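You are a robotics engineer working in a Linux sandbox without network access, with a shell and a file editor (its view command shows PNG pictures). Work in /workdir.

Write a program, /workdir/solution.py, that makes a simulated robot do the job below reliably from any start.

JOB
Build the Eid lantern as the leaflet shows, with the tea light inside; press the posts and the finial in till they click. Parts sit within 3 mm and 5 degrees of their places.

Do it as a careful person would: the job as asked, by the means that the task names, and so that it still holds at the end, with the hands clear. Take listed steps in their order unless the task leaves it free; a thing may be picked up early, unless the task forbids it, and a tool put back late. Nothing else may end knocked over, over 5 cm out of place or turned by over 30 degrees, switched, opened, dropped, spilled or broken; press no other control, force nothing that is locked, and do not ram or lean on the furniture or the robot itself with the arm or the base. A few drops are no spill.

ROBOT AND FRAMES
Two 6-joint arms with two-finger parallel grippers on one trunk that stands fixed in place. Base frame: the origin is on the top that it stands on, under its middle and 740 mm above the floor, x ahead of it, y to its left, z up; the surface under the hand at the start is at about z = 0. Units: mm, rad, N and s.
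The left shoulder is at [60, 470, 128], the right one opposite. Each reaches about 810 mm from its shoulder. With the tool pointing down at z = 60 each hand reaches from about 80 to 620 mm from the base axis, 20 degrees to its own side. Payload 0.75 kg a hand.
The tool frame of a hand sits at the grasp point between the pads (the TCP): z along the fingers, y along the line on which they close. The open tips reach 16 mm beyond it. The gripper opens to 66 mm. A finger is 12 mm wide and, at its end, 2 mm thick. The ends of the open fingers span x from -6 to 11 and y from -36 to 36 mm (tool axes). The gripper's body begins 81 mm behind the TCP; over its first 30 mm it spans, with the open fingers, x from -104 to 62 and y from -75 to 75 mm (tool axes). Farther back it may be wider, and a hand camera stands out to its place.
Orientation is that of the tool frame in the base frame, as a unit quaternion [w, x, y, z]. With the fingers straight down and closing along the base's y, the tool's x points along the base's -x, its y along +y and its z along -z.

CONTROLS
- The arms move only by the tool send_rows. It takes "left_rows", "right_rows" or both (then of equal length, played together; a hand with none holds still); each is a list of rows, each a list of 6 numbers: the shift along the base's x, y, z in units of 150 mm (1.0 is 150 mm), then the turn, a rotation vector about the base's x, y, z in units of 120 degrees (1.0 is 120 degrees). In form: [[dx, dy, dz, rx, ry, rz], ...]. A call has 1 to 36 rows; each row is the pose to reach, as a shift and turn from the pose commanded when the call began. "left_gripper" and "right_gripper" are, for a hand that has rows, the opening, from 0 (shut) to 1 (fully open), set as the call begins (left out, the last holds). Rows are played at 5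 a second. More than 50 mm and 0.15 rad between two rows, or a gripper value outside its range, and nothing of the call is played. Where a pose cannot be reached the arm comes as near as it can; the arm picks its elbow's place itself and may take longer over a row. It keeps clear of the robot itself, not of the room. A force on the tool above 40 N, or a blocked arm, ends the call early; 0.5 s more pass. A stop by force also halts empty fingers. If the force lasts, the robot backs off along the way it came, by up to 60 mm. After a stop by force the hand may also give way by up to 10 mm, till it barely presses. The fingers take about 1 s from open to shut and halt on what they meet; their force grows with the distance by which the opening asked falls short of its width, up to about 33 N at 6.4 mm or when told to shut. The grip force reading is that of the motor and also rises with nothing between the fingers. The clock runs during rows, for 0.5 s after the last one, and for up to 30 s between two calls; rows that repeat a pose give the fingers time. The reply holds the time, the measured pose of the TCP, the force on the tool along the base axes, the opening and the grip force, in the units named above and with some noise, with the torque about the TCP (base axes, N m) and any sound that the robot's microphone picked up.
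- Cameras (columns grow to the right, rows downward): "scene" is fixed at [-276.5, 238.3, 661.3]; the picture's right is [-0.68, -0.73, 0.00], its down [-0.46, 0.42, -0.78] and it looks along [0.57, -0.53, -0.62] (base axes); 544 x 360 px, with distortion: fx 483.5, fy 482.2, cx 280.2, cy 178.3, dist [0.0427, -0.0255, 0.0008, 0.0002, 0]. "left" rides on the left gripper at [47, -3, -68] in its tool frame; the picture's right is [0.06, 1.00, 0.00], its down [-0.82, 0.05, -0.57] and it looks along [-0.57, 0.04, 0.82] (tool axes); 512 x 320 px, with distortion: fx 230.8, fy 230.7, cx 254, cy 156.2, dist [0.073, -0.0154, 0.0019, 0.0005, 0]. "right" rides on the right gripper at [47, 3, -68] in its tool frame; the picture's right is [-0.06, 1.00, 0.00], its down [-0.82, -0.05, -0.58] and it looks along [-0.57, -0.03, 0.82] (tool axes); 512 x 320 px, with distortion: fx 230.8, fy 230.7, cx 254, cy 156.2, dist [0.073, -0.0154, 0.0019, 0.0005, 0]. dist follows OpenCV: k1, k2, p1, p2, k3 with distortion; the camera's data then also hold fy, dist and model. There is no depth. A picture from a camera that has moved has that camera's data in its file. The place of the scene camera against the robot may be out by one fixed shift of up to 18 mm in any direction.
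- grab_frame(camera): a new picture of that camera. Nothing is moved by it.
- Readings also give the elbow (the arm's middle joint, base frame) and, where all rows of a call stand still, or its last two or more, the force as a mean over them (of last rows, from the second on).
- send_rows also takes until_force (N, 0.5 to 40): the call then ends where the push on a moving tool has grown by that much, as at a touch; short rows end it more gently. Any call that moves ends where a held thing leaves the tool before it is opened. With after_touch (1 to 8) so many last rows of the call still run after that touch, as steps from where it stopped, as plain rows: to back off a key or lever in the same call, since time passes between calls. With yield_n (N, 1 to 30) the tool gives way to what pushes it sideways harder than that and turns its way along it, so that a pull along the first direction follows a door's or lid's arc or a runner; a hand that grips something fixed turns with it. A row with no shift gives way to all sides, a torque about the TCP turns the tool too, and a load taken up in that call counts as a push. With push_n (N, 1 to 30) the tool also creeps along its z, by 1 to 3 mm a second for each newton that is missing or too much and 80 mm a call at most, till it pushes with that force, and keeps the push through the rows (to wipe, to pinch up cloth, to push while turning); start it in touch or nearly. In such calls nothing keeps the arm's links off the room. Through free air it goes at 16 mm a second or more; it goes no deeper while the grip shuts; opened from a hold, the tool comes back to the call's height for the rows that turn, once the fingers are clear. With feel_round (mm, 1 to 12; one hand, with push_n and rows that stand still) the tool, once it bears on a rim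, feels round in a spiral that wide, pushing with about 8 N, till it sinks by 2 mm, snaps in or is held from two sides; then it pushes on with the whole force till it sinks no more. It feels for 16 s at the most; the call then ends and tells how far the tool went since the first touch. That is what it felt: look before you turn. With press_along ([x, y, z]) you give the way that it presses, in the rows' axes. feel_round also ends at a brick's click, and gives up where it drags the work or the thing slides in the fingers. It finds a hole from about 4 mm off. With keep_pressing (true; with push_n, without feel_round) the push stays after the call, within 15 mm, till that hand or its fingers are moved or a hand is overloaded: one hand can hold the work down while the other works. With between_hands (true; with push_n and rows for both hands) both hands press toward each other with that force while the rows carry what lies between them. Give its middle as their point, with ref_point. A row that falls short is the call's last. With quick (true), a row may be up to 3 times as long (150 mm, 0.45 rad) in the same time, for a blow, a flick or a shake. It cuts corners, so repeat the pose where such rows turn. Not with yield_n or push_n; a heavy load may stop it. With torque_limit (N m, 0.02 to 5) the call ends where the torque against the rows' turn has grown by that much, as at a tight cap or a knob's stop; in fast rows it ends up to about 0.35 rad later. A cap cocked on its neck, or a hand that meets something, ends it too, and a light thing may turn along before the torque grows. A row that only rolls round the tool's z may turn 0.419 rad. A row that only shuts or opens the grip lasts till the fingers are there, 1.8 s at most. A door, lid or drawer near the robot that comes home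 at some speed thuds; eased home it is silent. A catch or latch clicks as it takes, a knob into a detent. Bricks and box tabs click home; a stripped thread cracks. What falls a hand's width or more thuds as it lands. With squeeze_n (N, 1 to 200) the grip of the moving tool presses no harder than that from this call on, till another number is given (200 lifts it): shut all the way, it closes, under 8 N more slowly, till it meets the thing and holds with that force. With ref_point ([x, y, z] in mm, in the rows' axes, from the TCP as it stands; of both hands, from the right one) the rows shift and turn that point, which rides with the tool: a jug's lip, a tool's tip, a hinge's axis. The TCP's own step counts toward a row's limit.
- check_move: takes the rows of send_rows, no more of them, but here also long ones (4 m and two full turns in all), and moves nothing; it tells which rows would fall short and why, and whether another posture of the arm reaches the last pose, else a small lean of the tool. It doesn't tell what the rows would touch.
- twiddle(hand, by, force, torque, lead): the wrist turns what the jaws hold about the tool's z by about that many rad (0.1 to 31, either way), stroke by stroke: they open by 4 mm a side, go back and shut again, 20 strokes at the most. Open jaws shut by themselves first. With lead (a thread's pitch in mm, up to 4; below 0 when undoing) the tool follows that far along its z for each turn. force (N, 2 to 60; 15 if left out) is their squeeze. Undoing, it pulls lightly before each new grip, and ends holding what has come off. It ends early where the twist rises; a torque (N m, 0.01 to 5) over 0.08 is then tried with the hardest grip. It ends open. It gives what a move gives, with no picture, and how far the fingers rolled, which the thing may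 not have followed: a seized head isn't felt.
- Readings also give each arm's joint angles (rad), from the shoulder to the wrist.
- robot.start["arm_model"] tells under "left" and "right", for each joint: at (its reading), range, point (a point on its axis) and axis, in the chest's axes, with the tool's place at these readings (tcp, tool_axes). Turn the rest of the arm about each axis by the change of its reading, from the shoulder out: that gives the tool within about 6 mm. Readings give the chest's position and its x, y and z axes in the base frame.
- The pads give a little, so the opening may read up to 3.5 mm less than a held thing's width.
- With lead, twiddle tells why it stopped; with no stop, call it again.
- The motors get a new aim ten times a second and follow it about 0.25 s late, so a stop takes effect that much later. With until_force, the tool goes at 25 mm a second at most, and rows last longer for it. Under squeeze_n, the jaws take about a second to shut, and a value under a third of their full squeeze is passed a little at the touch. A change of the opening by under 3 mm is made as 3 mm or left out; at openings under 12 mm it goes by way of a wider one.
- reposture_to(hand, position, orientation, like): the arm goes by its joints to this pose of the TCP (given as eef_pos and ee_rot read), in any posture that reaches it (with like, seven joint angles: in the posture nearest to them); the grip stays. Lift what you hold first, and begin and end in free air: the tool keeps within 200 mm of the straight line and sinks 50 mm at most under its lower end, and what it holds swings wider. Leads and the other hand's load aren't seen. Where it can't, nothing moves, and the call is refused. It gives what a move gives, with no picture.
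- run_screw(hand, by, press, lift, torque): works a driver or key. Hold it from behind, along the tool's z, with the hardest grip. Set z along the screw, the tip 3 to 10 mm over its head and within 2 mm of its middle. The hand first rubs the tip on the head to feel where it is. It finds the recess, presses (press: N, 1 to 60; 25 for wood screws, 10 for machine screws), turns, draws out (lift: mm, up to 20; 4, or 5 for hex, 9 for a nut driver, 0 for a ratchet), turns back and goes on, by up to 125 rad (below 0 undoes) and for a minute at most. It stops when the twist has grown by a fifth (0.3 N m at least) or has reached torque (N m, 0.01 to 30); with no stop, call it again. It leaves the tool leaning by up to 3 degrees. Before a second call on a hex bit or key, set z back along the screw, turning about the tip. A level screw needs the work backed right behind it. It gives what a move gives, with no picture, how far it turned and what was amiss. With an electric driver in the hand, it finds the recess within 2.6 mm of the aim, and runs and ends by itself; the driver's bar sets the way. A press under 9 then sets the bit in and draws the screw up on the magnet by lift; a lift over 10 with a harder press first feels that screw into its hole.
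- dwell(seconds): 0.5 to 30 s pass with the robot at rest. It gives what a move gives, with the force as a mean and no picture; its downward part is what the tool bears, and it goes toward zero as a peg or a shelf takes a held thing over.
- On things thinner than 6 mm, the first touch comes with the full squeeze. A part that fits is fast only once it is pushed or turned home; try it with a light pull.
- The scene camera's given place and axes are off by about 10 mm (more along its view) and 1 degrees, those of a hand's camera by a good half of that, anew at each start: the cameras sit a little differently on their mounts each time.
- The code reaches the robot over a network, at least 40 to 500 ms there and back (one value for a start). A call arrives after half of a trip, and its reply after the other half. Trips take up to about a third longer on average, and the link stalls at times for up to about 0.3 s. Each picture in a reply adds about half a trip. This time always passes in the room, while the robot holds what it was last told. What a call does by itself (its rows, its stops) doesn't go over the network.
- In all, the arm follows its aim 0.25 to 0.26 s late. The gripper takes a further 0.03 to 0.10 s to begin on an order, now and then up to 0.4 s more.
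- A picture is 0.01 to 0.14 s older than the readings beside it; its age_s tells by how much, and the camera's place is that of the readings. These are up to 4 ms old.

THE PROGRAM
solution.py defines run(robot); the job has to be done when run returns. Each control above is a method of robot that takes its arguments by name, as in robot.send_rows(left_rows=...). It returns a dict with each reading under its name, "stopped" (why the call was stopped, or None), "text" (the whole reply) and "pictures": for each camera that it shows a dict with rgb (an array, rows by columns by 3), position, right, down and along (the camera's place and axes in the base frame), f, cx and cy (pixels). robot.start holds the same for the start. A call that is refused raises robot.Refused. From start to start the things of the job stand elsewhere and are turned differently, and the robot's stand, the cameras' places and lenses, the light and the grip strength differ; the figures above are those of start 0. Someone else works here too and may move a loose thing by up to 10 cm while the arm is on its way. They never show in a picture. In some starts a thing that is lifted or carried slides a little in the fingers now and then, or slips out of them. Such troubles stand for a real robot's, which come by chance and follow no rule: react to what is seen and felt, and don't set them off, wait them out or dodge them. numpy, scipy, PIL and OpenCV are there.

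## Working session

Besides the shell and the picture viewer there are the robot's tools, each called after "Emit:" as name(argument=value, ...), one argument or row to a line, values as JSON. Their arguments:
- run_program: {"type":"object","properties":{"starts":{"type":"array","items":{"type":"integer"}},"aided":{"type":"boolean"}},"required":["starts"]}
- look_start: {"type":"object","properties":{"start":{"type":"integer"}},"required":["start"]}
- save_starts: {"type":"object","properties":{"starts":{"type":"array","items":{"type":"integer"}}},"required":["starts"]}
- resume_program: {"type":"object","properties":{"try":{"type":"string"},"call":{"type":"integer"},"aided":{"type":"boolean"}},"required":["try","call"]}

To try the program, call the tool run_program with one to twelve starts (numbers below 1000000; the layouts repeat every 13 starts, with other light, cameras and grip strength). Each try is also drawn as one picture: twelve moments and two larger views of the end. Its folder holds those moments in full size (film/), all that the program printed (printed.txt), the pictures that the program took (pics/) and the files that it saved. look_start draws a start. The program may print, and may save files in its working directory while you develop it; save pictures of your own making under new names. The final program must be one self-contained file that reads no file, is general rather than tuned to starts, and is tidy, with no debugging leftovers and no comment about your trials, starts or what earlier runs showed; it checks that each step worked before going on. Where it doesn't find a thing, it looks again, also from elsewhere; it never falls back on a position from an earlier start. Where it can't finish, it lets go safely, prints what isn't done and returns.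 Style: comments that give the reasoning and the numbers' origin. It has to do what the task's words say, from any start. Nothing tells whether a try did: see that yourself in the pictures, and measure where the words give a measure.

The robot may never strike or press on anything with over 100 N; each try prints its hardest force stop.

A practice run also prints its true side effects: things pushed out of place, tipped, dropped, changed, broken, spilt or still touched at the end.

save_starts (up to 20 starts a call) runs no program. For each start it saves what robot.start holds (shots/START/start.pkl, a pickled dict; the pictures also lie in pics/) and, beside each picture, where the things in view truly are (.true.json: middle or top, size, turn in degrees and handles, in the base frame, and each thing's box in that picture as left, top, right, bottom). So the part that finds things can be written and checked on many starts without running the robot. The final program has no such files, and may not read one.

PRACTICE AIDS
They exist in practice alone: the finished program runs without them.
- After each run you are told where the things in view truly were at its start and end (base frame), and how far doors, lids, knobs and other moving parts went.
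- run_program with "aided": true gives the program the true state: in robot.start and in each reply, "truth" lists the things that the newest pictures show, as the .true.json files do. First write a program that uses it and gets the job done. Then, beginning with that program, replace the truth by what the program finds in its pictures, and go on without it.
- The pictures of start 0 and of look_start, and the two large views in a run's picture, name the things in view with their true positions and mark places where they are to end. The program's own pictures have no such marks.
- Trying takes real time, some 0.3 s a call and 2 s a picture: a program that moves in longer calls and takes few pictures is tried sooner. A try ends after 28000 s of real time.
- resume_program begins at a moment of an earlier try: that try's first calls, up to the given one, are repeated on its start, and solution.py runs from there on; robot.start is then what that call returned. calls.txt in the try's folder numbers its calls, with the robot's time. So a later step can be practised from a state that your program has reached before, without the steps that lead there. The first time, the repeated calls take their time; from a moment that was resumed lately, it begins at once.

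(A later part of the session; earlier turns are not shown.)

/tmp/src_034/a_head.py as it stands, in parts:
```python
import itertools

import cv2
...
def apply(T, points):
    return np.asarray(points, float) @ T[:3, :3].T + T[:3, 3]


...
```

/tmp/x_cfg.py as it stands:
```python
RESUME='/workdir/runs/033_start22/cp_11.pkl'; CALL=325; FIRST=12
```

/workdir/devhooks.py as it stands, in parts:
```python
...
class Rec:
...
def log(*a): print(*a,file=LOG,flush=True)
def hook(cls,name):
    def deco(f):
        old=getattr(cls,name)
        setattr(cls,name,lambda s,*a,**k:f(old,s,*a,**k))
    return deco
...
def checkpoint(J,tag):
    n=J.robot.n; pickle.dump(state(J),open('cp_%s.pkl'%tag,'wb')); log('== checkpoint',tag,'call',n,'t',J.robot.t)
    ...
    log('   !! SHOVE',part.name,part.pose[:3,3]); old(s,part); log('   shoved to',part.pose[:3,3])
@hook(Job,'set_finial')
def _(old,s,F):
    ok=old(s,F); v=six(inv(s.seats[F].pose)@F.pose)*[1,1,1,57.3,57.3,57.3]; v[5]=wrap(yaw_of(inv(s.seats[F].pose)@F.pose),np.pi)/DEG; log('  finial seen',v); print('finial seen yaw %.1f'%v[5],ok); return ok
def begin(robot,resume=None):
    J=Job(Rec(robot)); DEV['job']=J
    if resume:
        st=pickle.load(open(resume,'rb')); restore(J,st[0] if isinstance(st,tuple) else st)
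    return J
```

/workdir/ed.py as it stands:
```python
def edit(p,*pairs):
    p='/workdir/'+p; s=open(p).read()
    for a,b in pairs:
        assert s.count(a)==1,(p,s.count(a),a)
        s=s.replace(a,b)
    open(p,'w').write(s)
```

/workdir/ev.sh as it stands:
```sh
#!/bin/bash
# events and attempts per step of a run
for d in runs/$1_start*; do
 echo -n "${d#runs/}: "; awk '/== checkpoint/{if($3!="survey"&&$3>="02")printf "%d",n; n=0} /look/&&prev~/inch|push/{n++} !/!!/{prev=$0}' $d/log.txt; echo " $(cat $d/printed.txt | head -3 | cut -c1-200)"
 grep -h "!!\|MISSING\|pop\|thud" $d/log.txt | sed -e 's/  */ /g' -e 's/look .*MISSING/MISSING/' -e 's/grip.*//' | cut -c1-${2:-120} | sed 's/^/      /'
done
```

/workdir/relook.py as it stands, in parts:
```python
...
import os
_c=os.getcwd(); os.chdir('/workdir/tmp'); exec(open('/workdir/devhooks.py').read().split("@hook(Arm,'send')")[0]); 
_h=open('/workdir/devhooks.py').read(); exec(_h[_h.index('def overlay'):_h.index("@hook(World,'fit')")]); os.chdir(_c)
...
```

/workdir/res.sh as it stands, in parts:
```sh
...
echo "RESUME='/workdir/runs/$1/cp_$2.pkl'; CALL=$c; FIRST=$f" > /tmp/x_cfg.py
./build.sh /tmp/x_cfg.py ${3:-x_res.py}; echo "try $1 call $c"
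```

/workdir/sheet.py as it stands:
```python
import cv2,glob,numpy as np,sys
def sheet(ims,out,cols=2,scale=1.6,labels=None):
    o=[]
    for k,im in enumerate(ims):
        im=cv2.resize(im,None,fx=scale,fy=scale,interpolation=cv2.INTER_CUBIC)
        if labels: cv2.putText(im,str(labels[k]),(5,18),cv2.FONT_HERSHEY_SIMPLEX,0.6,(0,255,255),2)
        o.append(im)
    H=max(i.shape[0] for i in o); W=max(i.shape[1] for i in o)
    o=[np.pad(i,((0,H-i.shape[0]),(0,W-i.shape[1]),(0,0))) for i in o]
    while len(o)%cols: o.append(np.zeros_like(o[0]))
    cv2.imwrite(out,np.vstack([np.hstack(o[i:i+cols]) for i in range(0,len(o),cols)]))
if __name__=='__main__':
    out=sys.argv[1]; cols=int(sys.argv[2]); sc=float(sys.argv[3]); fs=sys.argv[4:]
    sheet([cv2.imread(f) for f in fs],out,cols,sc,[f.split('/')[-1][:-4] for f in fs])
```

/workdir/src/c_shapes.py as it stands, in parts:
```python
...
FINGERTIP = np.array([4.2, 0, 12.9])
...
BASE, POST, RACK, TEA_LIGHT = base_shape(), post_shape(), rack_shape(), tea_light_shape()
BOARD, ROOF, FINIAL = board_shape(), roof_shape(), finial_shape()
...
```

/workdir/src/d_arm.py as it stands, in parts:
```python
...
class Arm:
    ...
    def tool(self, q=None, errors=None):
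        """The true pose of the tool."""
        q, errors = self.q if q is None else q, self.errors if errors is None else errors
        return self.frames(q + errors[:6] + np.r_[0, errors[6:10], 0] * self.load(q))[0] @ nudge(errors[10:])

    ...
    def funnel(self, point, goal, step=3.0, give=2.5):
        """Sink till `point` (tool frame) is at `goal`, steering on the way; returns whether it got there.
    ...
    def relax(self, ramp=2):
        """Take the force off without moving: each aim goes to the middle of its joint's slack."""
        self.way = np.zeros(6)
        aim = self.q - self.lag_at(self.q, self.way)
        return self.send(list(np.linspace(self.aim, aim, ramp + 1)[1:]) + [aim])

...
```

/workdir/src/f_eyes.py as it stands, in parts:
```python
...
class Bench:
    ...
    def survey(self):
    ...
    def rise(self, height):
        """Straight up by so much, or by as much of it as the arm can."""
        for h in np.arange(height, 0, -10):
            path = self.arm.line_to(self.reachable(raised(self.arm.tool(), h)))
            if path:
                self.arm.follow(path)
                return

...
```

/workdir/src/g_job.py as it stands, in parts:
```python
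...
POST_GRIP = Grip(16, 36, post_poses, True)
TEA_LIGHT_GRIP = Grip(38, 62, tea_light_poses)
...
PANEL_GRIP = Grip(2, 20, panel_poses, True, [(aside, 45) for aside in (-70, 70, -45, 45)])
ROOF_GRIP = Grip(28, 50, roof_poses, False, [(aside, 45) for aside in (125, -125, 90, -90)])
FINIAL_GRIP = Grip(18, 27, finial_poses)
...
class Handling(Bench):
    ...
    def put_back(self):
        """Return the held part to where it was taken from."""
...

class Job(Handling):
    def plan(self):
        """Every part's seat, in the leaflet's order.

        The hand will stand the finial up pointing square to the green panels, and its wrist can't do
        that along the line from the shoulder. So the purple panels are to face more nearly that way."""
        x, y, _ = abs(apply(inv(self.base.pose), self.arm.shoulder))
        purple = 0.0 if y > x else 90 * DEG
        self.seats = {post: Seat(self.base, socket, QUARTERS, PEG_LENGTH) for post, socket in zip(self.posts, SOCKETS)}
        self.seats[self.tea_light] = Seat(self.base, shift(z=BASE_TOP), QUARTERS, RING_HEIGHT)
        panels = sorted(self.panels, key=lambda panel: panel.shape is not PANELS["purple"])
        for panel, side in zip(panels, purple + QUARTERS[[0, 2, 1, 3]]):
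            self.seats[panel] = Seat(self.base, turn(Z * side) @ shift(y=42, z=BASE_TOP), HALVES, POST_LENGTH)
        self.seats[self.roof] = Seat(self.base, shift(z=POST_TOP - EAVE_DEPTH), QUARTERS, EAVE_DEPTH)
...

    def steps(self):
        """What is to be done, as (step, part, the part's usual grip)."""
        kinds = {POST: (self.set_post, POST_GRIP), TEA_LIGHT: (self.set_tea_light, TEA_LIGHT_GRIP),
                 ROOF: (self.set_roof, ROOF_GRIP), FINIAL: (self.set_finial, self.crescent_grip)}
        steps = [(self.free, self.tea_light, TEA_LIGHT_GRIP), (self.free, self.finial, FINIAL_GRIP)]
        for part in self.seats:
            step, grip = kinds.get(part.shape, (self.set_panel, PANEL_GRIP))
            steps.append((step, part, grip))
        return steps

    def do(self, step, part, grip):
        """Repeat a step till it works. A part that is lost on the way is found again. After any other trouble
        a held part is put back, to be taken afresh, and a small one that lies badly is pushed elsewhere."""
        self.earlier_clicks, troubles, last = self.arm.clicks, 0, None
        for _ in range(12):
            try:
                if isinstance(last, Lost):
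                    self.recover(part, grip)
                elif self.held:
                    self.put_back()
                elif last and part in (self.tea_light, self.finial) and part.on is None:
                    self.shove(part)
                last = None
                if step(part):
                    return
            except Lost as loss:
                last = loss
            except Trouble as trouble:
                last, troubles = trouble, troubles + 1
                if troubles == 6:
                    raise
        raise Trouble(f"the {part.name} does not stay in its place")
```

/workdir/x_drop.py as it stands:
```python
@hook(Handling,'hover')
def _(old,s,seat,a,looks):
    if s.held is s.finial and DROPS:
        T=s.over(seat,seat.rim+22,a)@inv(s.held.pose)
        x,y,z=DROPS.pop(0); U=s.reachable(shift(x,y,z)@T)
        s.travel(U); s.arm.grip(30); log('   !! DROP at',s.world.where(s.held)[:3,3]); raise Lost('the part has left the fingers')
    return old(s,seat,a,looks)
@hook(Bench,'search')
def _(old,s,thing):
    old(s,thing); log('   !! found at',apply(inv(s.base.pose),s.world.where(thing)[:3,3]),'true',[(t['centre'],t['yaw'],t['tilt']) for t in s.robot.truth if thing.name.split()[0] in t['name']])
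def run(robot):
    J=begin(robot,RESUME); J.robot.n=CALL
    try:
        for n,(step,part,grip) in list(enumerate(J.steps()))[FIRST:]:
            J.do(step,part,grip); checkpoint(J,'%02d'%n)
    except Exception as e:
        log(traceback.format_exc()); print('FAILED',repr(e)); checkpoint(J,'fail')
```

```bash
cd /workdir && grep "look finial" runs/038_start22/log.txt | cut -c1-110; python3 sheet.py /tmp/s.png 2 0.7 runs/038_start22/fit_340.jpg runs/038_start22/fit_342.jpg $(ls runs/038_start22/fit_3[4-6]*.jpg | sed -n '3,4p')
```

```text
327   look finial 0.82/65 s1.6   -> tool [ 274.1 -513.5   79.2]
329   look finial 0.76/124 s2.7   -> tool [ 272.3 -515.1   36.1]
340   look finial 0.49/79 s2.5 MISSING ['finial', 'finial']  -> tool [ 360.6 -371.6   82.5]
340   look finial 0.55/84 s1.9   -> tool [ 360.5 -371.9   82.3]
342   look finial 0.37/116 s3.2 MISSING ['finial', 'finial']  -> tool [ 362.7 -370.8   44.1]
342   look finial 0.34/117 s3.1 MISSING ['finial', 'finial']  -> tool [ 362.7 -370.8   44.1]
348   look finial 0.87/70 s3.3   -> tool [ 361.9 -367.5   79.2]
350   look finial 0.79/127 s4.1   -> tool [ 362.1 -368.9   41.6]
363   look finial 0.75/72 s1.7   -> tool [ 383.  -312.2   77.9]
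365   look finial 0.64/112 s2.3   -> tool [ 374.7 -309.3   35.4]
373   look finial 0.76/106 s1.1  grip [ 0.17  0.05 -0.2   0.44  0.17 -0.18] -> held [ -42.29 -156.8    41.61] 
384   look finial 0.85/67 s1.7   -> tool [ 332.3 -398.    85.1]
386   look finial 0.85/121 s2.6   -> tool [ 327.1 -391.1   44.8]
399   look finial 0.74/92 s4.6   -> tool [ 279.5 -299.8   77.1]
401   look finial 0.67/121 s2.5   -> tool [ 292.8 -297.1   32.5]
409   look finial 0.82/142 s1.5  grip [-0.02 -0.01  0.06  0.66 -0.71  0.2 ] -> held [-111.62  -52.88   32.49] 
420   look finial 0.81/57 s2.4   -> tool [ 237.4 -262.    78. ]
422   look finial 0.63/131 s6.0   -> tool [ 240.8 -265.7   30.3]
```

View /tmp/s.png

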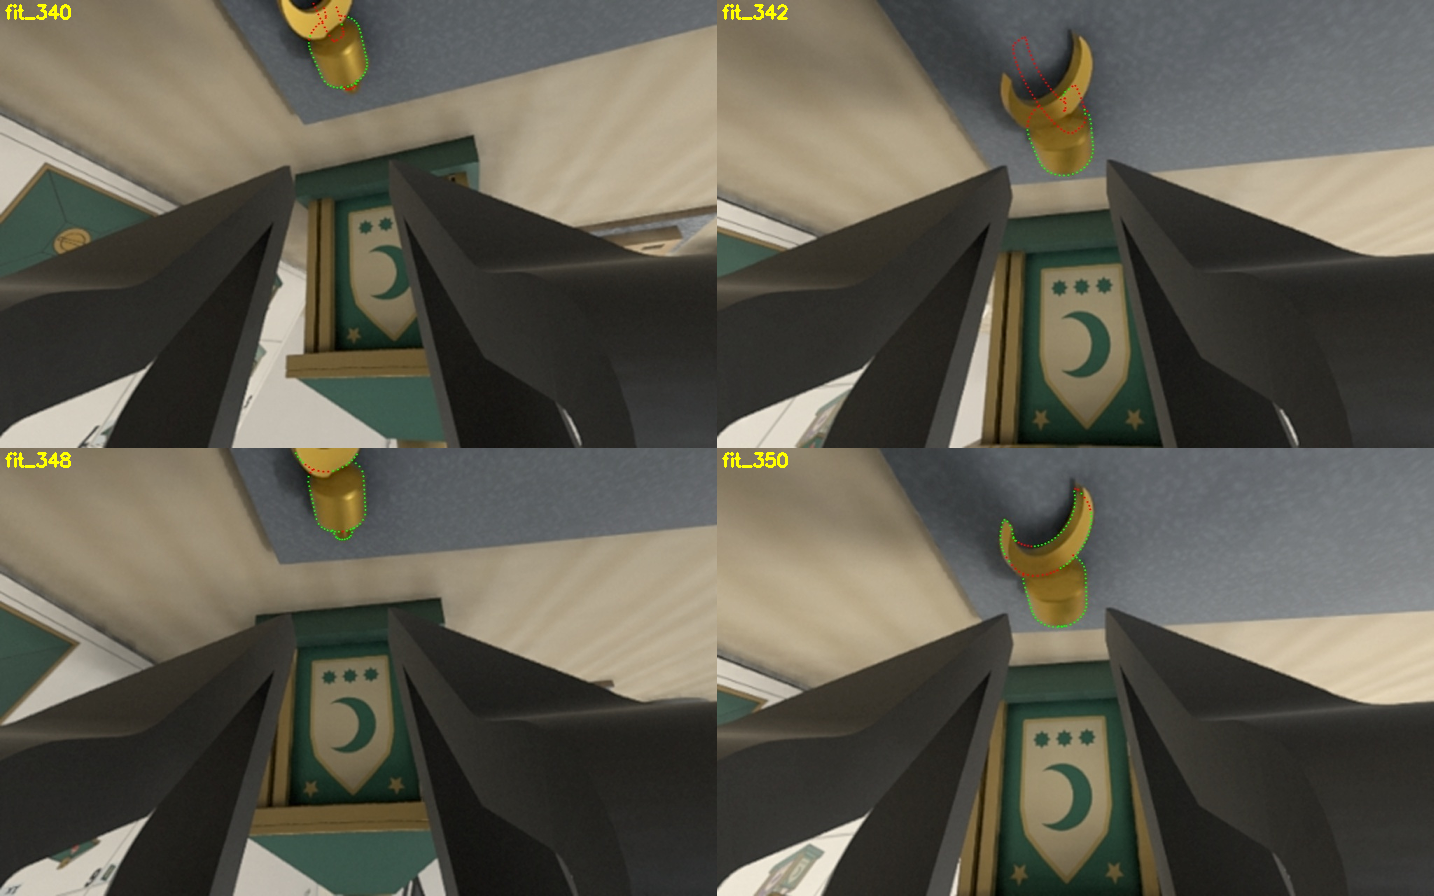

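```bash
cd /workdir && cat > /tmp/e1.py <<'E'
from ed import edit
s=open('/workdir/src/g_job.py').read()
a=s.index('    def steps(self):'); b=s.index('    def do(self, step, part, grip):')
s=s[:a]+s[b:]
s+='''
    def make_room(self):
        """Where this fails, it is tried again when the part's turn has come."""
        for part, grip in ((self.tea_light, TEA_LIGHT_GRIP), (self.finial, FINIAL_GRIP)):
            with contextlib.suppress(Trouble):
                self.do(self.free, part, grip)

    def assemble(self):
        steps = {POST: (self.set_post, POST_GRIP), TEA_LIGHT: (self.set_tea_light, TEA_LIGHT_GRIP),
                 ROOF: (self.set_roof, ROOF_GRIP), FINIAL: (self.set_finial, self.crescent_grip)}
        for part in [part for part in self.seats if part in self.to_do]:
            step, grip = steps.get(part.shape, (self.set_panel, PANEL_GRIP))
            self.do(step, part, grip)
            self.to_do.remove(part)

    def withdraw(self):
        """Take the hand away. What it still holds is put back, or else lowered till something bears it."""
        arm = self.arm
        with contextlib.suppress(Exception):
            if self.held:
                self.put_back()
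        with contextlib.suppress(Trouble, Lost):
            if arm.holding:
                arm.funnel(FINGERTIP, apply(arm.tool(), FINGERTIP) * (1, 1, 0))
                arm.relax()
                arm.grip(arm.opening + 15)
        self.held = None
        with contextlib.suppress(Trouble):
            self.rise(80)


def run(robot):
    job = Job(robot)
    try:
        job.survey()
        job.plan()
        job.make_room()
        job.assemble()
        print("The lantern is built.")
    except Exception as trouble:  # whatever it was, the hand must not be left holding or pressing
        print(f"Stopped: {trouble}. Not in place: {', '.join(part.name for part in job.to_do)}.")
    job.withdraw()
'''
open('/workdir/src/g_job.py','w').write(s)
edit('src/g_job.py',('''class Job(Handling):
''','''class Job(Handling):
    def __init__(self, robot):
        super().__init__(robot)
        self.to_do = self.posts + [self.tea_light] + self.panels + [self.roof, self.finial]

'''))
edit('src/a_head.py',('import itertools\n','''"""Builds the Eid lantern with the right arm, in the leaflet's order: four posts into the base, the tea light,
the purple panels, the green ones, the roof, and the finial with its crescent parallel to the green panels.

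The arm's readings are out by millimetres and degrees, and the parts have about a millimetre of play. So the
hand's camera leads: edge models of the parts are fitted to its pictures, and one filter learns from them
where the things are, how the held part sits in the fingers, and what the arm's errors are. The base stays
where it stands, and the left arm only gets out of the way.
"""
import contextlib
import itertools
'''))
E
PYTHONPATH=. python3 /tmp/e1.py
cat > x_all.py <<'E'
CP=[-1]
@hook(Job,'__init__')
def _(old,s,robot):
    old(s,robot); DEV['job']=s
@hook(Job,'plan')
def _(old,s):
    old(s); checkpoint(s,'survey')
@hook(Job,'do')
def _(old,s,*a):
    CP[0]+=1
    try: old(s,*a)
    except Exception:
        log(traceback.format_exc()); checkpoint(s,'fail'); raise
    checkpoint(s,'%02d'%CP[0])
@hook(Job,'survey')
def _(old,s):
    try: old(s)
    except Exception:
        log(traceback.format_exc()); raise
final_run=run
def run(robot):
    if 'RESUME' not in globals(): return final_run(Rec(robot))
    J=begin(robot,RESUME); J.robot.n=CALL; CP[0]=FIRST-1
    J.to_do=list(J.seats)[max(FIRST-2,0):]
    try:
        globals().get('prelude',lambda J:0)(J)
        if FIRST<2: CP[0]=-1; J.make_room()
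        J.assemble(); print('built')
    except Exception as e:
        log(traceback.format_exc()); print('FAILED',repr(e))
    J.withdraw()
E
python3 - <<'E'
s=open('/workdir/x_drop.py').read(); open('/workdir/x_drop.py','w').write(s[:s.index('def run')])
s=open('/workdir/res.sh').read().replace('/tmp/x_cfg.py ${3:-x_res.py}','/tmp/x_cfg.py $3 x_all.py'); open('/workdir/res.sh','w').write(s)
s=open('/workdir/devhooks.py').read()
a=s.index("@hook(Job,'set_finial')"); b=s.index("def begin(")
open('/workdir/devhooks.py','w').write(s[:a]+s[b:])
E
./build.sh x_all.py
```

```text
2071 solution.py
```

Emit:
run_program(
  starts=[26,27,28,29,31,32],
  aided=true,
)

```text
start 26: the program ran to its end; ended at 592 s after 412 calls; force stops 0; side effects: none; picture: runs/039_start26/film.png
truly, at the start (base frame, mm): lantern base middle [360.0, -145.0, 11.0], turned -20.0 degrees; green lantern panel middle [330.0, 8.0, 57.0], turned -94.0 degrees; purple lantern panel middle [296.0, 11.0, 57.0], turned -94.0 degrees; purple lantern panel middle [228.0, 16.0, 57.0], turned -94.0 degrees; green lantern panel middle [262.0, 14.0, 57.0], turned -94.0 degrees; battery tea light middle [132.0, -168.0, 18.0], turned -154.0 degrees; lantern roof middle [305.0, -445.0, 37.0], turned -145.0 degrees; lantern post middle [125.0, 53.0, 65.0], turned -94.0 degrees; lantern post middle [121.0, -3.0, 65.0], turned -94.0 degrees; lantern post middle [180.0, 48.0, 65.0], turned -94.0 degrees; lantern post middle [176.0, -8.0, 65.0], turned -94.0 degrees; crescent finial middle [378.0, -265.0, 9.0], turned 87.0 degrees; green t-shirt middle [254.0, 258.0, 23.0], its own corners (two of the hem, then the upper outer ends) [[165.0, 238.0, 2.0], [235.0, 179.0, 15.0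], [309.0, 170.0, 11.0], [219.0, 359.0, 1.0]], the middle of its top edge [361.0, 225.0, 14.0], 24% lying open; lantern parts board middle [282.0, -347.0, 10.0], turned -95.0 degrees; lantern leaflet middle [569.0, -170.0, 133.0], turned -90.0 degrees
truly, at the end (base frame, mm): lantern base middle [355.0, -153.0, 11.0], turned -24.0 degrees; purple lantern panel middle [372.0, -114.0, 67.0], turned 156.0 degrees; green lantern panel middle [317.0, -136.0, 67.0], turned -114.0 degrees; lantern roof middle [356.0, -152.0, 142.0], turned -113.0 degrees; lantern post middle [300.0, -174.0, 62.0], turned -114.0 degrees; lantern post middle [333.0, -97.0, 62.0], turned -114.0 degrees; lantern post middle [410.0, -131.0, 62.0], turned -113.0 degrees; crescent finial middle [356.0, -153.0, 186.0], turned 66.0 degrees; green t-shirt middle [254.0, 258.0, 23.0], its own corners (two of the hem, then the upper outer ends) [[165.0, 238.0, 2.0], [235.0, 179.0, 15.0], [309.0, 170.0, 11.0], [219.0, 359.0, 1.0]], the middle of its top edge [361.0, 225.0, 14.0], 24% lying open; lantern parts rack middle [218.0, 16.0, 11.0], turned -94.0 degrees; lantern leaflet middle [569.0, -170.0, 133.0], turned -90.0 degrees; lantern parts board middle [282.0, -347.0, 10.0], turned -95.0 degrees
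The lantern is built.

start 27: the program ran to its end; ended at 588 s after 405 calls; force stops 0; side effects: none; picture: runs/039_start27/film.png
truly, at the start (base frame, mm): lantern base middle [344.0, -171.0, 11.0], turned -43.0 degrees; green lantern panel middle [431.0, 12.0, 57.0], turned -86.0 degrees; purple lantern panel middle [397.0, 10.0, 57.0], turned -86.0 degrees; purple lantern panel middle [329.0, 6.0, 57.0], turned -86.0 degrees; green lantern panel middle [363.0, 8.0, 57.0], turned -86.0 degrees; battery tea light middle [475.0, -136.0, 18.0], turned -58.0 degrees; lantern roof middle [409.0, -403.0, 37.0], turned -1.0 degrees; lantern post middle [222.0, 27.0, 65.0], turned -86.0 degrees; lantern post middle [225.0, -29.0, 65.0], turned -86.0 degrees; lantern post middle [277.0, 30.0, 65.0], turned -86.0 degrees; lantern post middle [280.0, -26.0, 65.0], turned -86.0 degrees; crescent finial middle [302.0, -470.0, 17.0], turned 158.0 degrees; lantern parts board middle [289.0, -454.0, 10.0], turned -88.0 degrees; lantern leaflet middle [618.0, -235.0, 133.0], turned -90.0 degrees; green t-shirt middle [304.0, 208.0, 23.0], its own corners (two of the hem, then the upper outer ends) [[215.0, 188.0, 2.0], [285.0, 129.0, 15.0], [359.0, 120.0, 11.0], [269.0, 309.0, 1.0]], the middle of its top edge [411.0, 175.0, 14.0], 24% lying open
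truly, at the end (base frame, mm): lantern base middle [338.0, -176.0, 11.0], turned -44.0 degrees; purple lantern panel middle [367.0, -146.0, 67.0], turned 136.0 degrees; green lantern panel middle [308.0, -146.0, 67.0], turned -135.0 degrees; lantern roof middle [337.0, -176.0, 142.0], turned 46.0 degrees; lantern post middle [279.0, -177.0, 62.0], turned -134.0 degrees; lantern post middle [337.0, -116.0, 62.0], turned -134.0 degrees; lantern post middle [398.0, -175.0, 62.0], turned -134.0 degrees; crescent finial middle [337.0, -176.0, 186.0], turned 46.0 degrees; green t-shirt middle [304.0, 208.0, 23.0], its own corners (two of the hem, then the upper outer ends) [[215.0, 188.0, 2.0], [285.0, 129.0, 15.0], [359.0, 120.0, 11.0], [269.0, 309.0, 1.0]], the middle of its top edge [411.0, 175.0, 14.0], 24% lying open; lantern parts rack middle [317.0, 5.0, 11.0], turned -87.0 degrees; lantern leaflet middle [618.0, -235.0, 133.0], turned -90.0 degrees
The lantern is built.

start 28: the program ran to its end; ended at 713 s after 476 calls; force stops 0; side effects: none; picture: runs/039_start28/film.png
truly, at the start (base frame, mm): lantern base middle [330.0, -213.0, 11.0], turned 171.0 degrees; green lantern panel middle [420.0, 38.0, 57.0], turned -67.0 degrees; purple lantern panel middle [389.0, 25.0, 57.0], turned -67.0 degrees; purple lantern panel middle [326.0, -2.0, 57.0], turned -67.0 degrees; green lantern panel middle [357.0, 11.0, 57.0], turned -67.0 degrees; battery tea light middle [229.0, -354.0, 26.0], turned -151.0 degrees; lantern roof middle [423.0, -448.0, 39.0], turned 1.0 degrees; lantern post middle [218.0, -18.0, 65.0], turned -67.0 degrees; lantern post middle [240.0, -69.0, 65.0], turned -67.0 degrees; lantern post middle [269.0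, 4.0, 65.0], turned -67.0 degrees; lantern post middle [291.0, -48.0, 65.0], turned -67.0 degrees; crescent finial middle [151.0, -272.0, 9.0], turned 148.0 degrees; lantern parts board middle [322.0, -439.0, 10.0], turned -98.0 degrees; green t-shirt middle [304.0, 208.0, 23.0], its own corners (two of the hem, then the upper outer ends) [[215.0, 188.0, 2.0], [285.0, 129.0, 15.0], [359.0, 120.0, 11.0], [269.0, 309.0, 1.0]], the middle of its top edge [411.0, 175.0, 14.0], 24% lying open; lantern leaflet middle [619.0, -220.0, 133.0], turned -90.0 degrees
truly, at the end (base frame, mm): lantern base middle [292.0, -215.0, 11.0], turned 167.0 degrees; green lantern panel middle [307.0, -226.0, 118.0], turned -57.0 degrees; purple lantern panel middle [283.0, -255.0, 67.0], turned 167.0 degrees; purple lantern panel middle [302.0, -174.0, 67.0], turned 167.0 degrees; green lantern panel middle [251.0, -205.0, 67.0], turned -103.0 degrees; lantern roof middle [423.0, -448.0, 39.0], turned 1.0 degrees; lantern post middle [242.0, -247.0, 62.0], turned -13.0 degrees; lantern post middle [261.0, -165.0, 62.0], turned -13.0 degrees; lantern post middle [324.0, -265.0, 62.0], turned -102.0 degrees; lantern post middle [343.0, -183.0, 62.0], turned -12.0 degrees; crescent finial middle [170.0, -262.0, 9.0], turned -150.0 degrees; lantern parts board middle [322.0, -439.0, 10.0], turned -98.0 degrees; green t-shirt middle [304.0, 208.0, 23.0], its own corners (two of the hem, then the upper outer ends) [[215.0, 188.0, 2.0], [285.0, 129.0, 15.0], [359.0, 120.0, 11.0], [269.0, 309.0, 1.0]], the middle of its top edge [411.0, 175.0, 14.0], 24% lying open; lantern parts rack middle [316.0, -6.0, 11.0], turned -67.0 degrees; lantern leaflet middle [619.0, -220.0, 133.0], turned -90.0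 degrees
Stopped: the green panel has fallen, and the hand can take it only standing. Not in place: green panel, roof, finial.

start 29: the program ran to its end; ended at 724 s after 432 calls; force stops 0; side effects: none; picture: runs/039_start29/film.png
truly, at the start (base frame, mm): lantern base middle [425.0, -204.0, 11.0], turned 83.0 degrees; green lantern panel middle [356.0, 36.0, 57.0], turned -66.0 degrees; purple lantern panel middle [325.0, 22.0, 57.0], turned -66.0 degrees; purple lantern panel middle [263.0, -6.0, 57.0], turned -66.0 degrees; green lantern panel middle [294.0, 8.0, 57.0], turned -66.0 degrees; battery tea light middle [200.0, -520.0, 18.0], turned -153.0 degrees; lantern roof middle [191.0, -316.0, 37.0], turned -117.0 degrees; lantern post middle [155.0, -24.0, 65.0], turned -66.0 degrees; lantern post middle [178.0, -75.0, 65.0], turned -66.0 degrees; lantern post middle [205.0, -1.0, 65.0], turned -66.0 degrees; lantern post middle [228.0, -52.0, 65.0], turned -66.0 degrees; crescent finial middle [311.0, -223.0, 9.0], turned -28.0 degrees; green t-shirt middle [304.0, 208.0, 23.0], its own corners (two of the hem, then the upper outer ends) [[215.0, 188.0, 2.0], [285.0, 129.0, 15.0], [359.0, 120.0, 11.0], [269.0, 309.0, 1.0]], the middle of its top edge [411.0, 175.0, 14.0], 24% lying open; lantern parts board middle [289.0, -397.0, 10.0], turned -93.0 degrees; lantern leaflet middle [619.0, -220.0, 133.0], turned -90.0 degrees; lantern parts rack middle [253.0, -10.0, 11.0], turned -66.0 degrees
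truly, at the end (base frame, mm): lantern base middle [419.0, -205.0, 11.0], turned 85.0 degrees; green lantern panel middle [422.0, -163.0, 67.0], turned 176.0 degrees; purple lantern panel middle [378.0, -201.0, 67.0], turned -95.0 degrees; green lantern panel middle [416.0, -247.0, 67.0], turned 175.0 degrees; lantern roof middle [420.0, -204.0, 142.0], turned 175.0 degrees; lantern post middle [374.0, -243.0, 62.0], turned 175.0 degrees; lantern post middle [381.0, -160.0, 62.0], turned -95.0 degrees; lantern post middle [457.0, -250.0, 62.0], turned 176.0 degrees; lantern post middle [464.0, -167.0, 62.0], turned -95.0 degrees; crescent finial middle [420.0, -204.0, 186.0], turned -5.0 degrees; green t-shirt middle [304.0, 208.0, 23.0], its own corners (two of the hem, then the upper outer ends) [[215.0, 188.0, 2.0], [285.0, 129.0, 15.0], [359.0, 120.0, 11.0], [269.0, 309.0, 1.0]], the middle of its top edge [411.0, 175.0, 14.0], 24% lying open; lantern leaflet middle [619.0, -220.0, 133.0], turned -90.0 degrees; lantern parts board middle [289.0, -397.0, 10.0], turned -93.0 degrees
The lantern is built.

start 31: the program ran to its end; ended at 550 s after 390 calls; force stops 0; side effects: none; picture: runs/039_start31/film.png
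truly, at the start (base frame, mm): lantern base middle [274.0, -146.0, 11.0], turned 178.0 degrees; green lantern panel middle [318.0, 32.0, 57.0], turned -89.0 degrees; purple lantern panel middle [284.0, 31.0, 57.0], turned -89.0 degrees; purple lantern panel middle [216.0, 31.0, 57.0], turned -89.0 degrees; green lantern panel middle [250.0, 31.0, 57.0], turned -89.0 degrees; battery tea light middle [409.0, -84.0, 18.0], turned -82.0 degrees; lantern roof middle [350.0, -438.0, 37.0], turned -121.0 degrees; lantern post middle [110.0, 57.0, 65.0], turned -89.0 degrees; lantern post middle [111.0, 1.0, 65.0], turned -89.0 degrees; lantern post middle [165.0, 58.0, 65.0], turned -89.0 degrees; lantern post middle [166.0, 2.0, 65.0], turned -89.0 degrees; crescent finial middle [93.0, -329.0, 9.0], turned 139.0 degrees; lantern parts board middle [272.0, -367.0, 10.0], turned -68.0 degrees; lantern leaflet middle [560.0, -200.0, 133.0], turned -92.0 degrees; green t-shirt middle [254.0, 258.0, 23.0], its own corners (two of the hem, then the upper outer ends) [[165.0, 238.0, 2.0], [235.0, 179.0, 15.0], [309.0, 170.0, 11.0], [219.0, 359.0, 1.0]], the middle of its top edge [361.0, 225.0, 14.0], 24% lying open
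truly, at the end (base frame, mm): lantern base middle [268.0, -157.0, 11.0], turned 176.0 degrees; purple lantern panel middle [271.0, -115.0, 67.0], turned 177.0 degrees; green lantern panel middle [226.0, -154.0, 67.0], turned -94.0 degrees; lantern roof middle [268.0, -157.0, 142.0], turned -4.0 degrees; lantern post middle [224.0, -196.0, 62.0], turned -94.0 degrees; lantern post middle [229.0, -112.0, 62.0], turned -95.0 degrees; lantern post middle [313.0, -118.0, 62.0], turned -94.0 degrees; crescent finial middle [268.0, -157.0, 186.0], turned -94.0 degrees; green t-shirt middle [254.0, 258.0, 23.0], its own corners (two of the hem, then the upper outer ends) [[165.0, 238.0, 2.0], [235.0, 179.0, 15.0], [309.0, 170.0, 11.0], [219.0, 359.0, 1.0]], the middle of its top edge [361.0, 225.0, 14.0], 24% lying open; lantern parts rack middle [204.0, 30.0, 11.0], turned -89.0 degrees; lantern parts board middle [272.0, -367.0, 10.0], turned -68.0 degrees
The lantern is built.

start 32: the program ran to its end; ended at 671 s after 409 calls; force stops 0; side effects: none; picture: runs/039_start32/film.png
truly, at the start (base frame, mm): lantern base middle [338.0, -187.0, 11.0], turned -96.0 degrees; green lantern panel middle [402.0, 19.0, 57.0], turned -95.0 degrees; purple lantern panel middle [368.0, 22.0, 57.0], turned -95.0 degrees; purple lantern panel middle [300.0, 28.0, 57.0], turned -95.0 degrees; green lantern panel middle [334.0, 25.0, 57.0], turned -95.0 degrees; battery tea light middle [145.0, -158.0, 18.0], turned 165.0 degrees; lantern roof middle [319.0, -487.0, 37.0], turned -119.0 degrees; lantern post middle [198.0, 65.0, 65.0], turned -95.0 degrees; lantern post middle [193.0, 10.0, 65.0], turned -95.0 degrees; lantern post middle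 [252.0, 60.0, 65.0], turned -95.0 degrees; lantern post middle [247.0, 5.0, 65.0], turned -95.0 degrees; crescent finial middle [353.0, -373.0, 17.0], turned -174.0 degrees; lantern parts rack middle [290.0, 29.0, 11.0], turned -95.0 degrees; lantern parts board middle [280.0, -383.0, 10.0], turned -113.0 degrees; lantern leaflet middle [587.0, -236.0, 133.0], turned -90.0 degrees; green t-shirt middle [304.0, 258.0, 23.0], its own corners (two of the hem, then the upper outer ends) [[215.0, 238.0, 2.0], [285.0, 179.0, 15.0], [359.0, 170.0, 11.0], [269.0, 359.0, 1.0]], the middle of its top edge [411.0, 225.0, 14.0], 24% lying open
truly, at the end (base frame, mm): lantern base middle [330.0, -192.0, 11.0], turned -96.0 degrees; green lantern panel middle [372.0, -196.0, 67.0], turned -96.0 degrees; purple lantern panel middle [326.0, -233.0, 67.0], turned 174.0 degrees; purple lantern panel middle [335.0, -150.0, 67.0], turned 174.0 degrees; green lantern panel middle [289.0, -187.0, 67.0], turned -96.0 degrees; lantern roof middle [331.0, -191.0, 142.0], turned -6.0 degrees; lantern post middle [284.0, -229.0, 62.0], turned -96.0 degrees; lantern post middle [293.0, -145.0, 62.0], turned -97.0 degrees; lantern post middle [368.0, -238.0, 62.0], turned 175.0 degrees; lantern post middle [377.0, -154.0, 62.0], turned -96.0 degrees; crescent finial middle [331.0, -191.0, 186.0], turned -97.0 degrees; green t-shirt middle [304.0, 258.0, 23.0], its own corners (two of the hem, then the upper outer ends) [[215.0, 238.0, 2.0], [285.0, 179.0, 15.0], [359.0, 170.0, 11.0], [269.0, 359.0, 1.0]], the middle of its top edge [411.0, 225.0, 14.0], 24% lying open; lantern leaflet middle [587.0, -236.0, 133.0], turned -90.0 degrees; lantern parts board middle [281.0, -383.0, 10.0],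 turned -113.0 degrees; lantern parts rack middle [289.0, 29.0, 11.0], turned -95.0 degrees
The lantern is built.
```

```bash
cd /workdir; ./ev.sh 039 130
```

```text
039_start26: 11111111112 The lantern is built.
      152 !! SLIDE tea light [-0.21 0.04 0.03 -0.05 -2.7 -0.47]
039_start27: 11111111111 The lantern is built.
      157 !! SLIDE tea light [-0.1 -0.04 -0.35 -0.09 0.42 -0.68]
      159 !! SLIDE tea light [-0.27 -0.01 0.13 0.28 -3.11 0.28]
      404 MISSING ['finial'] -> tool [ 271.2 -103.9 252.8]
039_start28: 1111111110 Stopped: the green panel has fallen, and the hand can take it only standing. Not in place: green panel, roof, finial.
       24 !! SLIDE finial [-0.93 -0.45 2.08 -0.2 -4.88 -0.62]
      289 !! SLIDE green panel [ 4.97 0.34 -5.7 -0.18 3.96 0.11]
      303 !! SLIDE green panel [ 1.02 -1.08 -0.97 0.63 0.11 -0.12]
      316 !! SLIDE green panel [-1.91 -0.54 -0.02 0.31 -1.18 0. ]
      318 !! SLIDE green panel [ 0.67 -0.37 1.21 0.19 0.86 -0.09]
      341 !! SLIDE green panel [-1.04 -0.23 0.4 0.11 -0.57 0.03]
      343 !! SLIDE green panel [ 1. -0.87 -0.05 0.52 0.61 -0.03]
      355 !! SLIDE green panel [-0.94 -0.51 0.85 0.27 -0.25 -0.05]
      366 !! SLIDE green panel [ 0.74 -0.62 0.47 0.38 0.59 0.03]
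       !! Trouble the green panel does not go into its place
      378 !! SLIDE green panel [ 1.13 -0.6 -0.53 0.4 0.54 -0.03]
      380 !! SLIDE green panel [ 1.28 0.04 0.19 -0.03 0.93 -0.16]
      390 !! SLIDE green panel [-0.8 0.05 -0.06 -0.03 -0.42 0.38]
      399 !! SLIDE green panel [4.74 0.07 4.81 0.01 1.28 0.33]
      413 !! SLIDE green panel [14.4 0.54 11.42 -0.26 3.35 0.14]
      428 !! SLIDE green panel [ 0.82 -0.87 -0.99 0.56 0.63 -0.17]
      !! MOVED battery tea light [ 327. -212. 43.] -> [ 326. -216. 36.] yaw -69.0 tilt 0
      436 MISSING ['green panel'] -> tool [ 441.9 -245.7 152.8]
      436 MISSING ['green panel'] -> tool [ 441.9 -245.6 152.7]
      !! MOVED lantern base [ 327. -217. 11.] -> [ 292. -215. 11.] yaw 167.0 tilt 0
      !! MOVED battery tea light [ 326. -216. 36.] -> [ 292. -214. 36.] yaw -75.0 tilt 0
      438 MISSING ['base', 'green panel'] -> tool [ 302.5 -226.7 153. ]
      438 MISSING ['base', 'green panel'] -> tool [ 302.5 -226.7 153. ]
      440 MISSING ['base', 'green panel'] -> tool [ 416.1 -240.8 152.5]
      440 MISSING ['base', 'green panel'] -> tool [ 416.1 -240.8 152.5]
      442 MISSING ['base', 'green panel'] -> tool [ 326.3 -229.5 152.6]
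      442 MISSING ['base', 'green panel'] -> tool [ 326.3 -229.5 152.6]
      442 !! SEARCH base
      447 MISSING ['base', 'green panel'] -> tool [ 319.7 -272.8 156.4]
      447 MISSING ['base', 'green panel'] -> tool [ 319.7 -272.8 156.4]
      449 MISSING ['base', 'green panel'] -> tool [ 435.5 -195.1 156. ]
      449 MISSING ['base', 'green panel'] -> tool [ 435.5 -195.1 156. ]
      451 MISSING ['base', 'green panel'] -> tool [ 439.1 -223.4 154.5]
      451 MISSING ['base', 'green panel'] -> tool [ 438.6 -223.4 154.7]
      453 MISSING ['base', 'green panel'] -> tool [ 420. -183.4 156.2]
      453 MISSING ['base', 'green panel'] -> tool [ 420. -183.4 156.2]
       !! Lost the green panel is not seen in its place
      456 MISSING ['base', 'green panel'] -> tool [ 347.6 -274.7 152.4]
      456 MISSING ['base', 'green panel'] -> tool [ 347.6 -274.7 152.4]
      458 MISSING ['base', 'green panel'] -> tool [ 441.4 -169.9 152.9]
      458 MISSING ['base', 'green panel'] -> tool [ 441.4 -169.9 152.9]
      460 MISSING ['base', 'green panel'] -> tool [ 366.7 -256.6 153.1]
      460 MISSING ['base', 'green panel'] -> tool [ 366.7 -256.6 153.1]
      462 MISSING ['base', 'green panel'] -> tool [ 426.1 -188.8 153.7]
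      462 MISSING ['base', 'green panel'] -> tool [ 426.1 -188.8 153.7]
      462 !! SEARCH base
      469 MISSING ['base', 'green panel'] -> tool [ 402.6 -172.1 151.9]
      469 MISSING ['base', 'green panel'] -> tool [ 402.6 -172. 151.8]
      471 MISSING ['base', 'green panel'] -> tool [ 291.9 -249.8 153.1]
      471 MISSING ['base', 'green panel'] -> tool [ 291.9 -249.8 153.1]
      473 MISSING ['base', 'green panel'] -> tool [ 388.7 -187.7 153.1]
      473 MISSING ['base', 'green panel'] -> tool [ 388.7 -187.7 153.1]
      475 MISSING ['base', 'green panel'] -> tool [ 311.5 -235.6 152.7]
      475 MISSING ['base', 'green panel'] -> tool [ 311.5 -235.6 152.7]
      475 !! SEARCH green panel
       log('%3d !! SEARCH'%s.robot.n,thing.name); r=old(s,thing,*a,**k); log(' found',thing.name,six(s.world.where(thing))*[1,1,1,57.3,5
039_start29: 11111111114 The lantern is built.
      149 !! SLIDE tea light [-0.33 0.01 0.3 -0.06 -3.66 -1.07]
      363 !! SLIDE finial [ 0.04 -0.65 -0.55 -0.52 -0.56 1.67]
039_start31: 11111111111 The lantern is built.
039_start32: 11111111111 The lantern is built.
      157 !! SLIDE tea light [-0.01 -0.01 -0.18 -0.04 -1.43 -0.94]
      !! MOVED lantern roof [ 320. -487. 37.] -> [ 305. -537. 35.] yaw -106.0 tilt 4
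      !! MOVED lantern roof [ 305. -537. 35.] -> [ 303. -550. 31.] yaw -106.0 tilt 0
      327 MISSING ['roof'] -> tool [ 325.4 -496.2 123.5]
      327 MISSING ['roof'] -> tool [ 325.4 -496.2 123.5]
      327 !! SEARCH roof
      406 MISSING ['finial'] -> tool [ 242.6 -176.7 252. ]
      406 MISSING ['finial'] -> tool [ 242.6 -176.7 252.1]
```

```bash
cd /workdir && sed -n '/== checkpoint 09/,/^345/p' runs/039_start28/log.txt | sed -e 's/  */ /g' | cut -c1-215
```

```text
== checkpoint 09 call 279 t 380.3
280 383.9 travel tool [440.7 7.5 156.8] F [-4.9 -4.3 -1.1] o19.8 
281 look rack 0.99/240 green 1.00/46 s2.4 -> tool [440.8 7.4 155.6]
282 385.4 straight tool [441.5 7.3 115. ] F [0.1 0.8 0.2] o19.8 
283 look rack 0.77/297 green 0.92/60 s3.7 -> tool [440.8 7.5 115.2]
284 386.6 straight tool [441.1 7.6 105.1] F [4.4 4.8 0.6] o19.8 
285 387.6 inch tool [441.1 6.5 98.8] F [5.6 5.2 0.1] o19.8 
286 389.2 grip tool [440.5 5.8 98.9] F [2.2 2.4 0.3] o0.9 
287 391.0 straight held [ 56.26 266.84 26.59] [-0.15 -0.26 32.23] F [-4.5 -4.3 -1.4] o0.9 
288 394.0 travel held [ 42.72 0.12 139.2 ] [0.12 0.06 0.13] F [2.1 0.7 1.3] o0.9 
289 !! SLIDE green panel [ 4.97 0.34 -5.7 -0.18 3.96 0.11]
289 look base 1.00/11 post 0.95/39 post 0.82/33 purple 0.81/27 green 0.95/21 green 0.76/68 s1.3 grip [ 0.44 0.12 -0.42 -0.08 0.09 0.02] -> held [ 42.12 -7.74 142.68] [-0.19 -4.03 0.22]
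290 396.1 straight held [ 42.48 -0.88 127.31] [ 0.16 -0.47 -0.04] F [ 2.1 0.6 -0.7] o0.9 
291 look base 1.00/9 post 0.83/78 post 0.71/48 purple 1.00/22 green 0.96/24 green 0.78/68 s1.8 grip [ 0.17 0.13 -0.12 -0.08 -0.06 -0.02] -> held [ 42.46 -0.89 127.49] [ 0.12 -0.37 0.02]
292 397.8 inch held [ 42.88 -0.26 125.29] [ 0.25 -0.32 -0.16] F [1.5 1.1 0.5] o0.9 
293 398.8 inch held [ 42.88 0.89 123.79] [ 0.45 -0.19 -0.29] F [ 1.4 -0.3 1.4] o0.9 
294 399.8 inch held [ 40.55 1.27 121.03] [0.28 0. 0.1 ] F [2. 1.7 1.2] o0.9 
295 400.7 inch held [ 40.93 0.81 120.05] [0.39 0.08 0.24] F [1.3 0.3 0.8] o0.9 
296 401.7 inch held [ 41.73 -0.52 118.93] [0.38 0.07 0.25] F [1.6 0.7 0.8] o0.9 
297 402.7 inch held [ 43.4 0.77 118.58] [ 0.68 0.54 -0.01] F [ 0.9 -1.5 4.5] o0.9 
298 403.7 inch held [ 43.94 2.04 118.46] [ 0.78 0.82 -0.45] F [ 0.1 -1.5 6.5] o0.9 
299 look base 0.80/10 post 0.84/91 post 0.66/50 purple 1.00/23 green 0.96/26 green 0.84/68 s2.0 grip [-0.22 0.79 -0.05 -0.43 0.03 0.05] -> held [ 43.25 0.83 118.53] [0.41 0.83 0.05]
300 405.8 relax held [ 43.04 0.13 118.41] [0.5 0.72 0.08] F [-0.6 -1.8 0. ] o0.9 
301 406.9 straight held [ 43.28 0.2 134.96] [0.79 0.87 0.18] F [-0.2 0.5 -2. ] o0.9 
302 408.2 travel held [ 42.45 -0.83 141.22] [ 0.13 -0.27 0.02] F [-1.5 -0.8 -0.5] o0.9 
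303 !! SLIDE green panel [ 1.02 -1.08 -0.97 0.63 0.11 -0.12]
303 look base 1.00/1 post 0.95/66 post 0.71/42 purple 1.00/22 green 0.95/19 green 0.80/69 s1.2 grip [ 0.49 0.07 -0.52 -0.03 0.08 -0.01] -> held [ 43.38 -1.19 141.89] [ 0.79 -0.39 -0.66]
304 410.3 straight held [ 42.49 -0.02 126.61] [ 0.22 -0.15 -0.03] F [-0.8 -0.4 0.9] o0.9 
305 look base 1.00/7 post 0.87/82 post 0.77/47 purple 1.00/22 green 0.96/24 green 0.79/68 s1.8 grip [ 0.27 0.21 -0.29 -0.12 0.07 0.02] -> held [ 42.29 0.03 126.82] [ 0.11 -0.14 -0.06]
306 411.8 inch held [ 41.93 -0.52 124.99] [ 0.15 -0.13 -0.14] F [-0.7 0.2 1.6] o0.9 
307 412.8 inch held [ 43.6 -0.38 122.25] [ 0.28 -0.03 -0.51] F [-0.1 -0.6 0.8] o0.9 
308 413.7 inch held [ 42.74 0.5 120.16] [ 0.29 -0.03 -0.5 ] F [-0.4 0.3 0.9] o0.9 
309 414.7 inch held [ 42.44 0.24 119.61] [ 0.22 -0.11 -0.48] F [ 0.5 -0.7 2.9] o0.9 
310 415.7 inch held [ 42.78 2.47 119.56] [ 0.23 0.41 -0.82] F [ 0.8 -1.4 6.3] o0.9 
311 416.7 inch held [ 43.31 1.18 118.76] [ 0.21 0.78 -0.4 ] F [ 0.7 -0.9 8.2] o0.9 
312 look base 1.00/8 post 0.93/88 post 0.80/49 purple 1.00/24 green 0.96/26 green 0.79/68 s1.2 grip [-0.32 0.67 0.14 -0.36 -0.16 0.18] -> held [ 42.71 1.4 119. ] [-0.11 0.94 -0.59]
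313 418.8 relax held [ 42.35 1.28 118.7 ] [-0.18 0.95 -0.57] F [ 0.9 0.2 -0.2] o0.9 
314 419.9 straight held [ 42.96 1.34 134.41] [-0.19 0.86 -0.37] F [ 1. 0.2 -1.4] o0.9 
315 420.9 travel held [ 41.85 -0.51 141.61] [-0.08 0.12 -0. ] F [ 0.4 0.1 -1.1] o0.9 
316 !! SLIDE green panel [-1.91 -0.54 -0.02 0.31 -1.18 0. ]
316 look base 1.00/1 post 0.91/67 post 0.81/42 purple 1.00/22 green 0.94/18 green 0.72/69 s0.8 grip [ 1.05 0.27 -1.01 -0.14 0.21 0.01] -> held [ 42.35 -0.09 142.87] [ 0.12 1.05 -0.02]
317 422.9 straight held [ 42.43 -0.69 126.7 ] [ 0.07 -0.01 -0.08] F [0.8 0.1 0.9] o0.9 
318 !! SLIDE green panel [ 0.67 -0.37 1.21 0.19 0.86 -0.09]
318 look base 1.00/10 post 0.92/85 post 0.67/49 purple 1.00/22 green 0.96/24 green 0.74/68 s1.2 grip [-0.67 0.04 0.69 -0.06 -0.12 -0.05] -> held [ 42.72 0.36 124.79] [ 0.32 -0.81 -0.12]
319 424.6 inch held [ 42.66 -0.05 122.22] [ 0.3 -0.9 -0.04] F [ 0.7 -0.1 1. ] o0.9 
320 425.6 inch held [ 42.79 -0.19 120.19] [ 0.36 -0.99 -0.13] F [0.2 0. 2. ] o0.9 
321 426.6 inch held [ 42.98 0.08 120.04] [ 0.45 -0.88 -0.07] F [ 0.6 -0.3 4. ] o0.9 
322 427.6 inch held [ 43.81 2.03 119.39] [ 0.65 -0.37 -0.37] F [ 0.5 -1.5 6.6] o0.9 
323 428.6 inch held [ 43.61 1.08 119.22] [ 0.76 -0.22 0.1 ] F [ 0. -0.8 9. ] o0.9 
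324 look base 1.00/11 post 0.90/91 post 0.69/51 purple 1.00/24 green 0.96/26 green 0.79/68 s0.7 grip [-0.23 0.23 -0.16 -0.11 -0.05 0.03] -> held [ 43.25 0.58 119.3 ] [ 0.65 -0.1 -0.05]
325 430.5 relax held [ 43.2 0.04 119.44] [ 0.67 -0.15 0.04] F [-0.4 0.1 1.3] o0.9 
326 431.6 straight held [ 43.16 -0.32 134.54] [ 0.66 -0.24 0.24] F [-0.2 -1.1 -2.1] o0.9 
327 432.7 travel held [ 42.18 0.95 141.23] [ 0.25 0.18 -0.18] F [ 0.4 1. -2.3] o0.9 
328 look base 1.00/2 post 0.90/62 post 0.81/42 purple 1.00/22 green 0.94/18 green 0.76/68 s1.0 grip [ 0.7 0.03 -0.48 -0.02 0.01 -0.01] -> held [ 42.15 0.21 141.41] [ 0.16 0.13 -0.14]
329 434.7 straight held [ 42.89 -0.44 127.25] [ 0.21 -0.12 -0.05] F [0.2 0.7 0.4] o0.9 
330 look base 1.00/8 post 0.95/83 post 0.81/47 purple 1.00/22 green 0.96/24 green 0.76/70 s2.0 grip [-0.18 -0.02 -0.14 0.01 -0.11 -0. ] -> held [ 42.58 -0.14 127.45] [ 0.17 0.05 -0.1 ]
331 436.5 inch held [ 42.97 0.35 124.55] [ 0.25 0.06 -0.3 ] F [0.9 0.2 1.8] o0.9 
332 437.4 inch held [ 41.76 0.07 121.42] [ 0.12 -0.01 -0.51] F [0.6 0.1 0.7] o0.9 
333 438.4 inch held [ 41.73 0.45 120.36] [ 0.17 0.06 -0.59] F [-0.1 0. 1.8] o0.9 
334 439.4 inch held [ 41.86 0.39 119.61] [ 0.21 0.16 -0.69] F [-0.1 -0.3 2.8] o0.9 
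335 440.4 inch held [ 42.26 2.16 119.37] [ 0.36 0.51 -0.65] F [ 1.4 -1.4 6.8] o0.9 
336 441.4 inch held [ 43.1 1.61 118.96] [ 0.42 0.82 -0.25] F [ 0.9 -0.9 7.6] o0.9 
337 look base 1.00/9 post 0.91/91 post 0.73/49 purple 1.00/24 green 0.96/26 green 0.78/68 s0.7 grip [-0.81 0.1 0.27 -0.04 -0.23 -0.01] -> held [ 43.08 1.83 119.11] [ 0.39 1.09 -0.35]
338 443.8 relax held [ 42.32 1.35 118.97] [ 0.22 1.02 -0.28] F [ 0. -0.1 2.1] o0.9 
339 445.0 straight held [ 41.42 0.8 135.39] [ 0.23 0.96 -0.01] F [ 0.5 0.6 -2.1] o0.9 
340 446.1 travel held [ 42.28 -0.95 140.3 ] [ 0.03 0.05 -0.22] F [-2. -0.8 -1.7] o0.9 
341 !! SLIDE green panel [-1.04 -0.23 0.4 0.11 -0.57 0.03]
341 look base 1.00/4 post 0.98/66 post 0.79/43 purple 1.00/22 green 0.95/19 green 0.74/68 s1.0 grip [ 0.6 0.4 -0.62 -0.24 0.09 -0.04] -> held [ 42.12 0.01 140.55] [-0.11 0.45 -0.29]
342 448.2 straight held [ 42.85 -1.29 126.4 ] [ 0.07 -0.15 0.09] F [0.7 0.5 1.2] o0.9 
343 !! SLIDE green panel [ 1. -0.87 -0.05 0.52 0.61 -0.03]
343 look base 1.00/11 post 0.93/87 post 0.80/49 purple 0.96/23 green 0.96/24 green 0.74/70 s0.6 grip [ 0.31 0.07 -0.33 -0.03 0.08 -0.01] -> held [ 43.69 -2.68 125.96] [ 0.56 -0.82 -0.23]
344 450.1 inch held [ 42.45 -0.4 123.38] [ 0.66 -0.77 0.02] F [ 0. -0.3 1.2] o0.9 
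345 451.1 inch held [ 42.49 -0.73 120.72] [ 0.63 -0.93 -0.13] F [-0.1 -0.5 2.1] o0.9 
```

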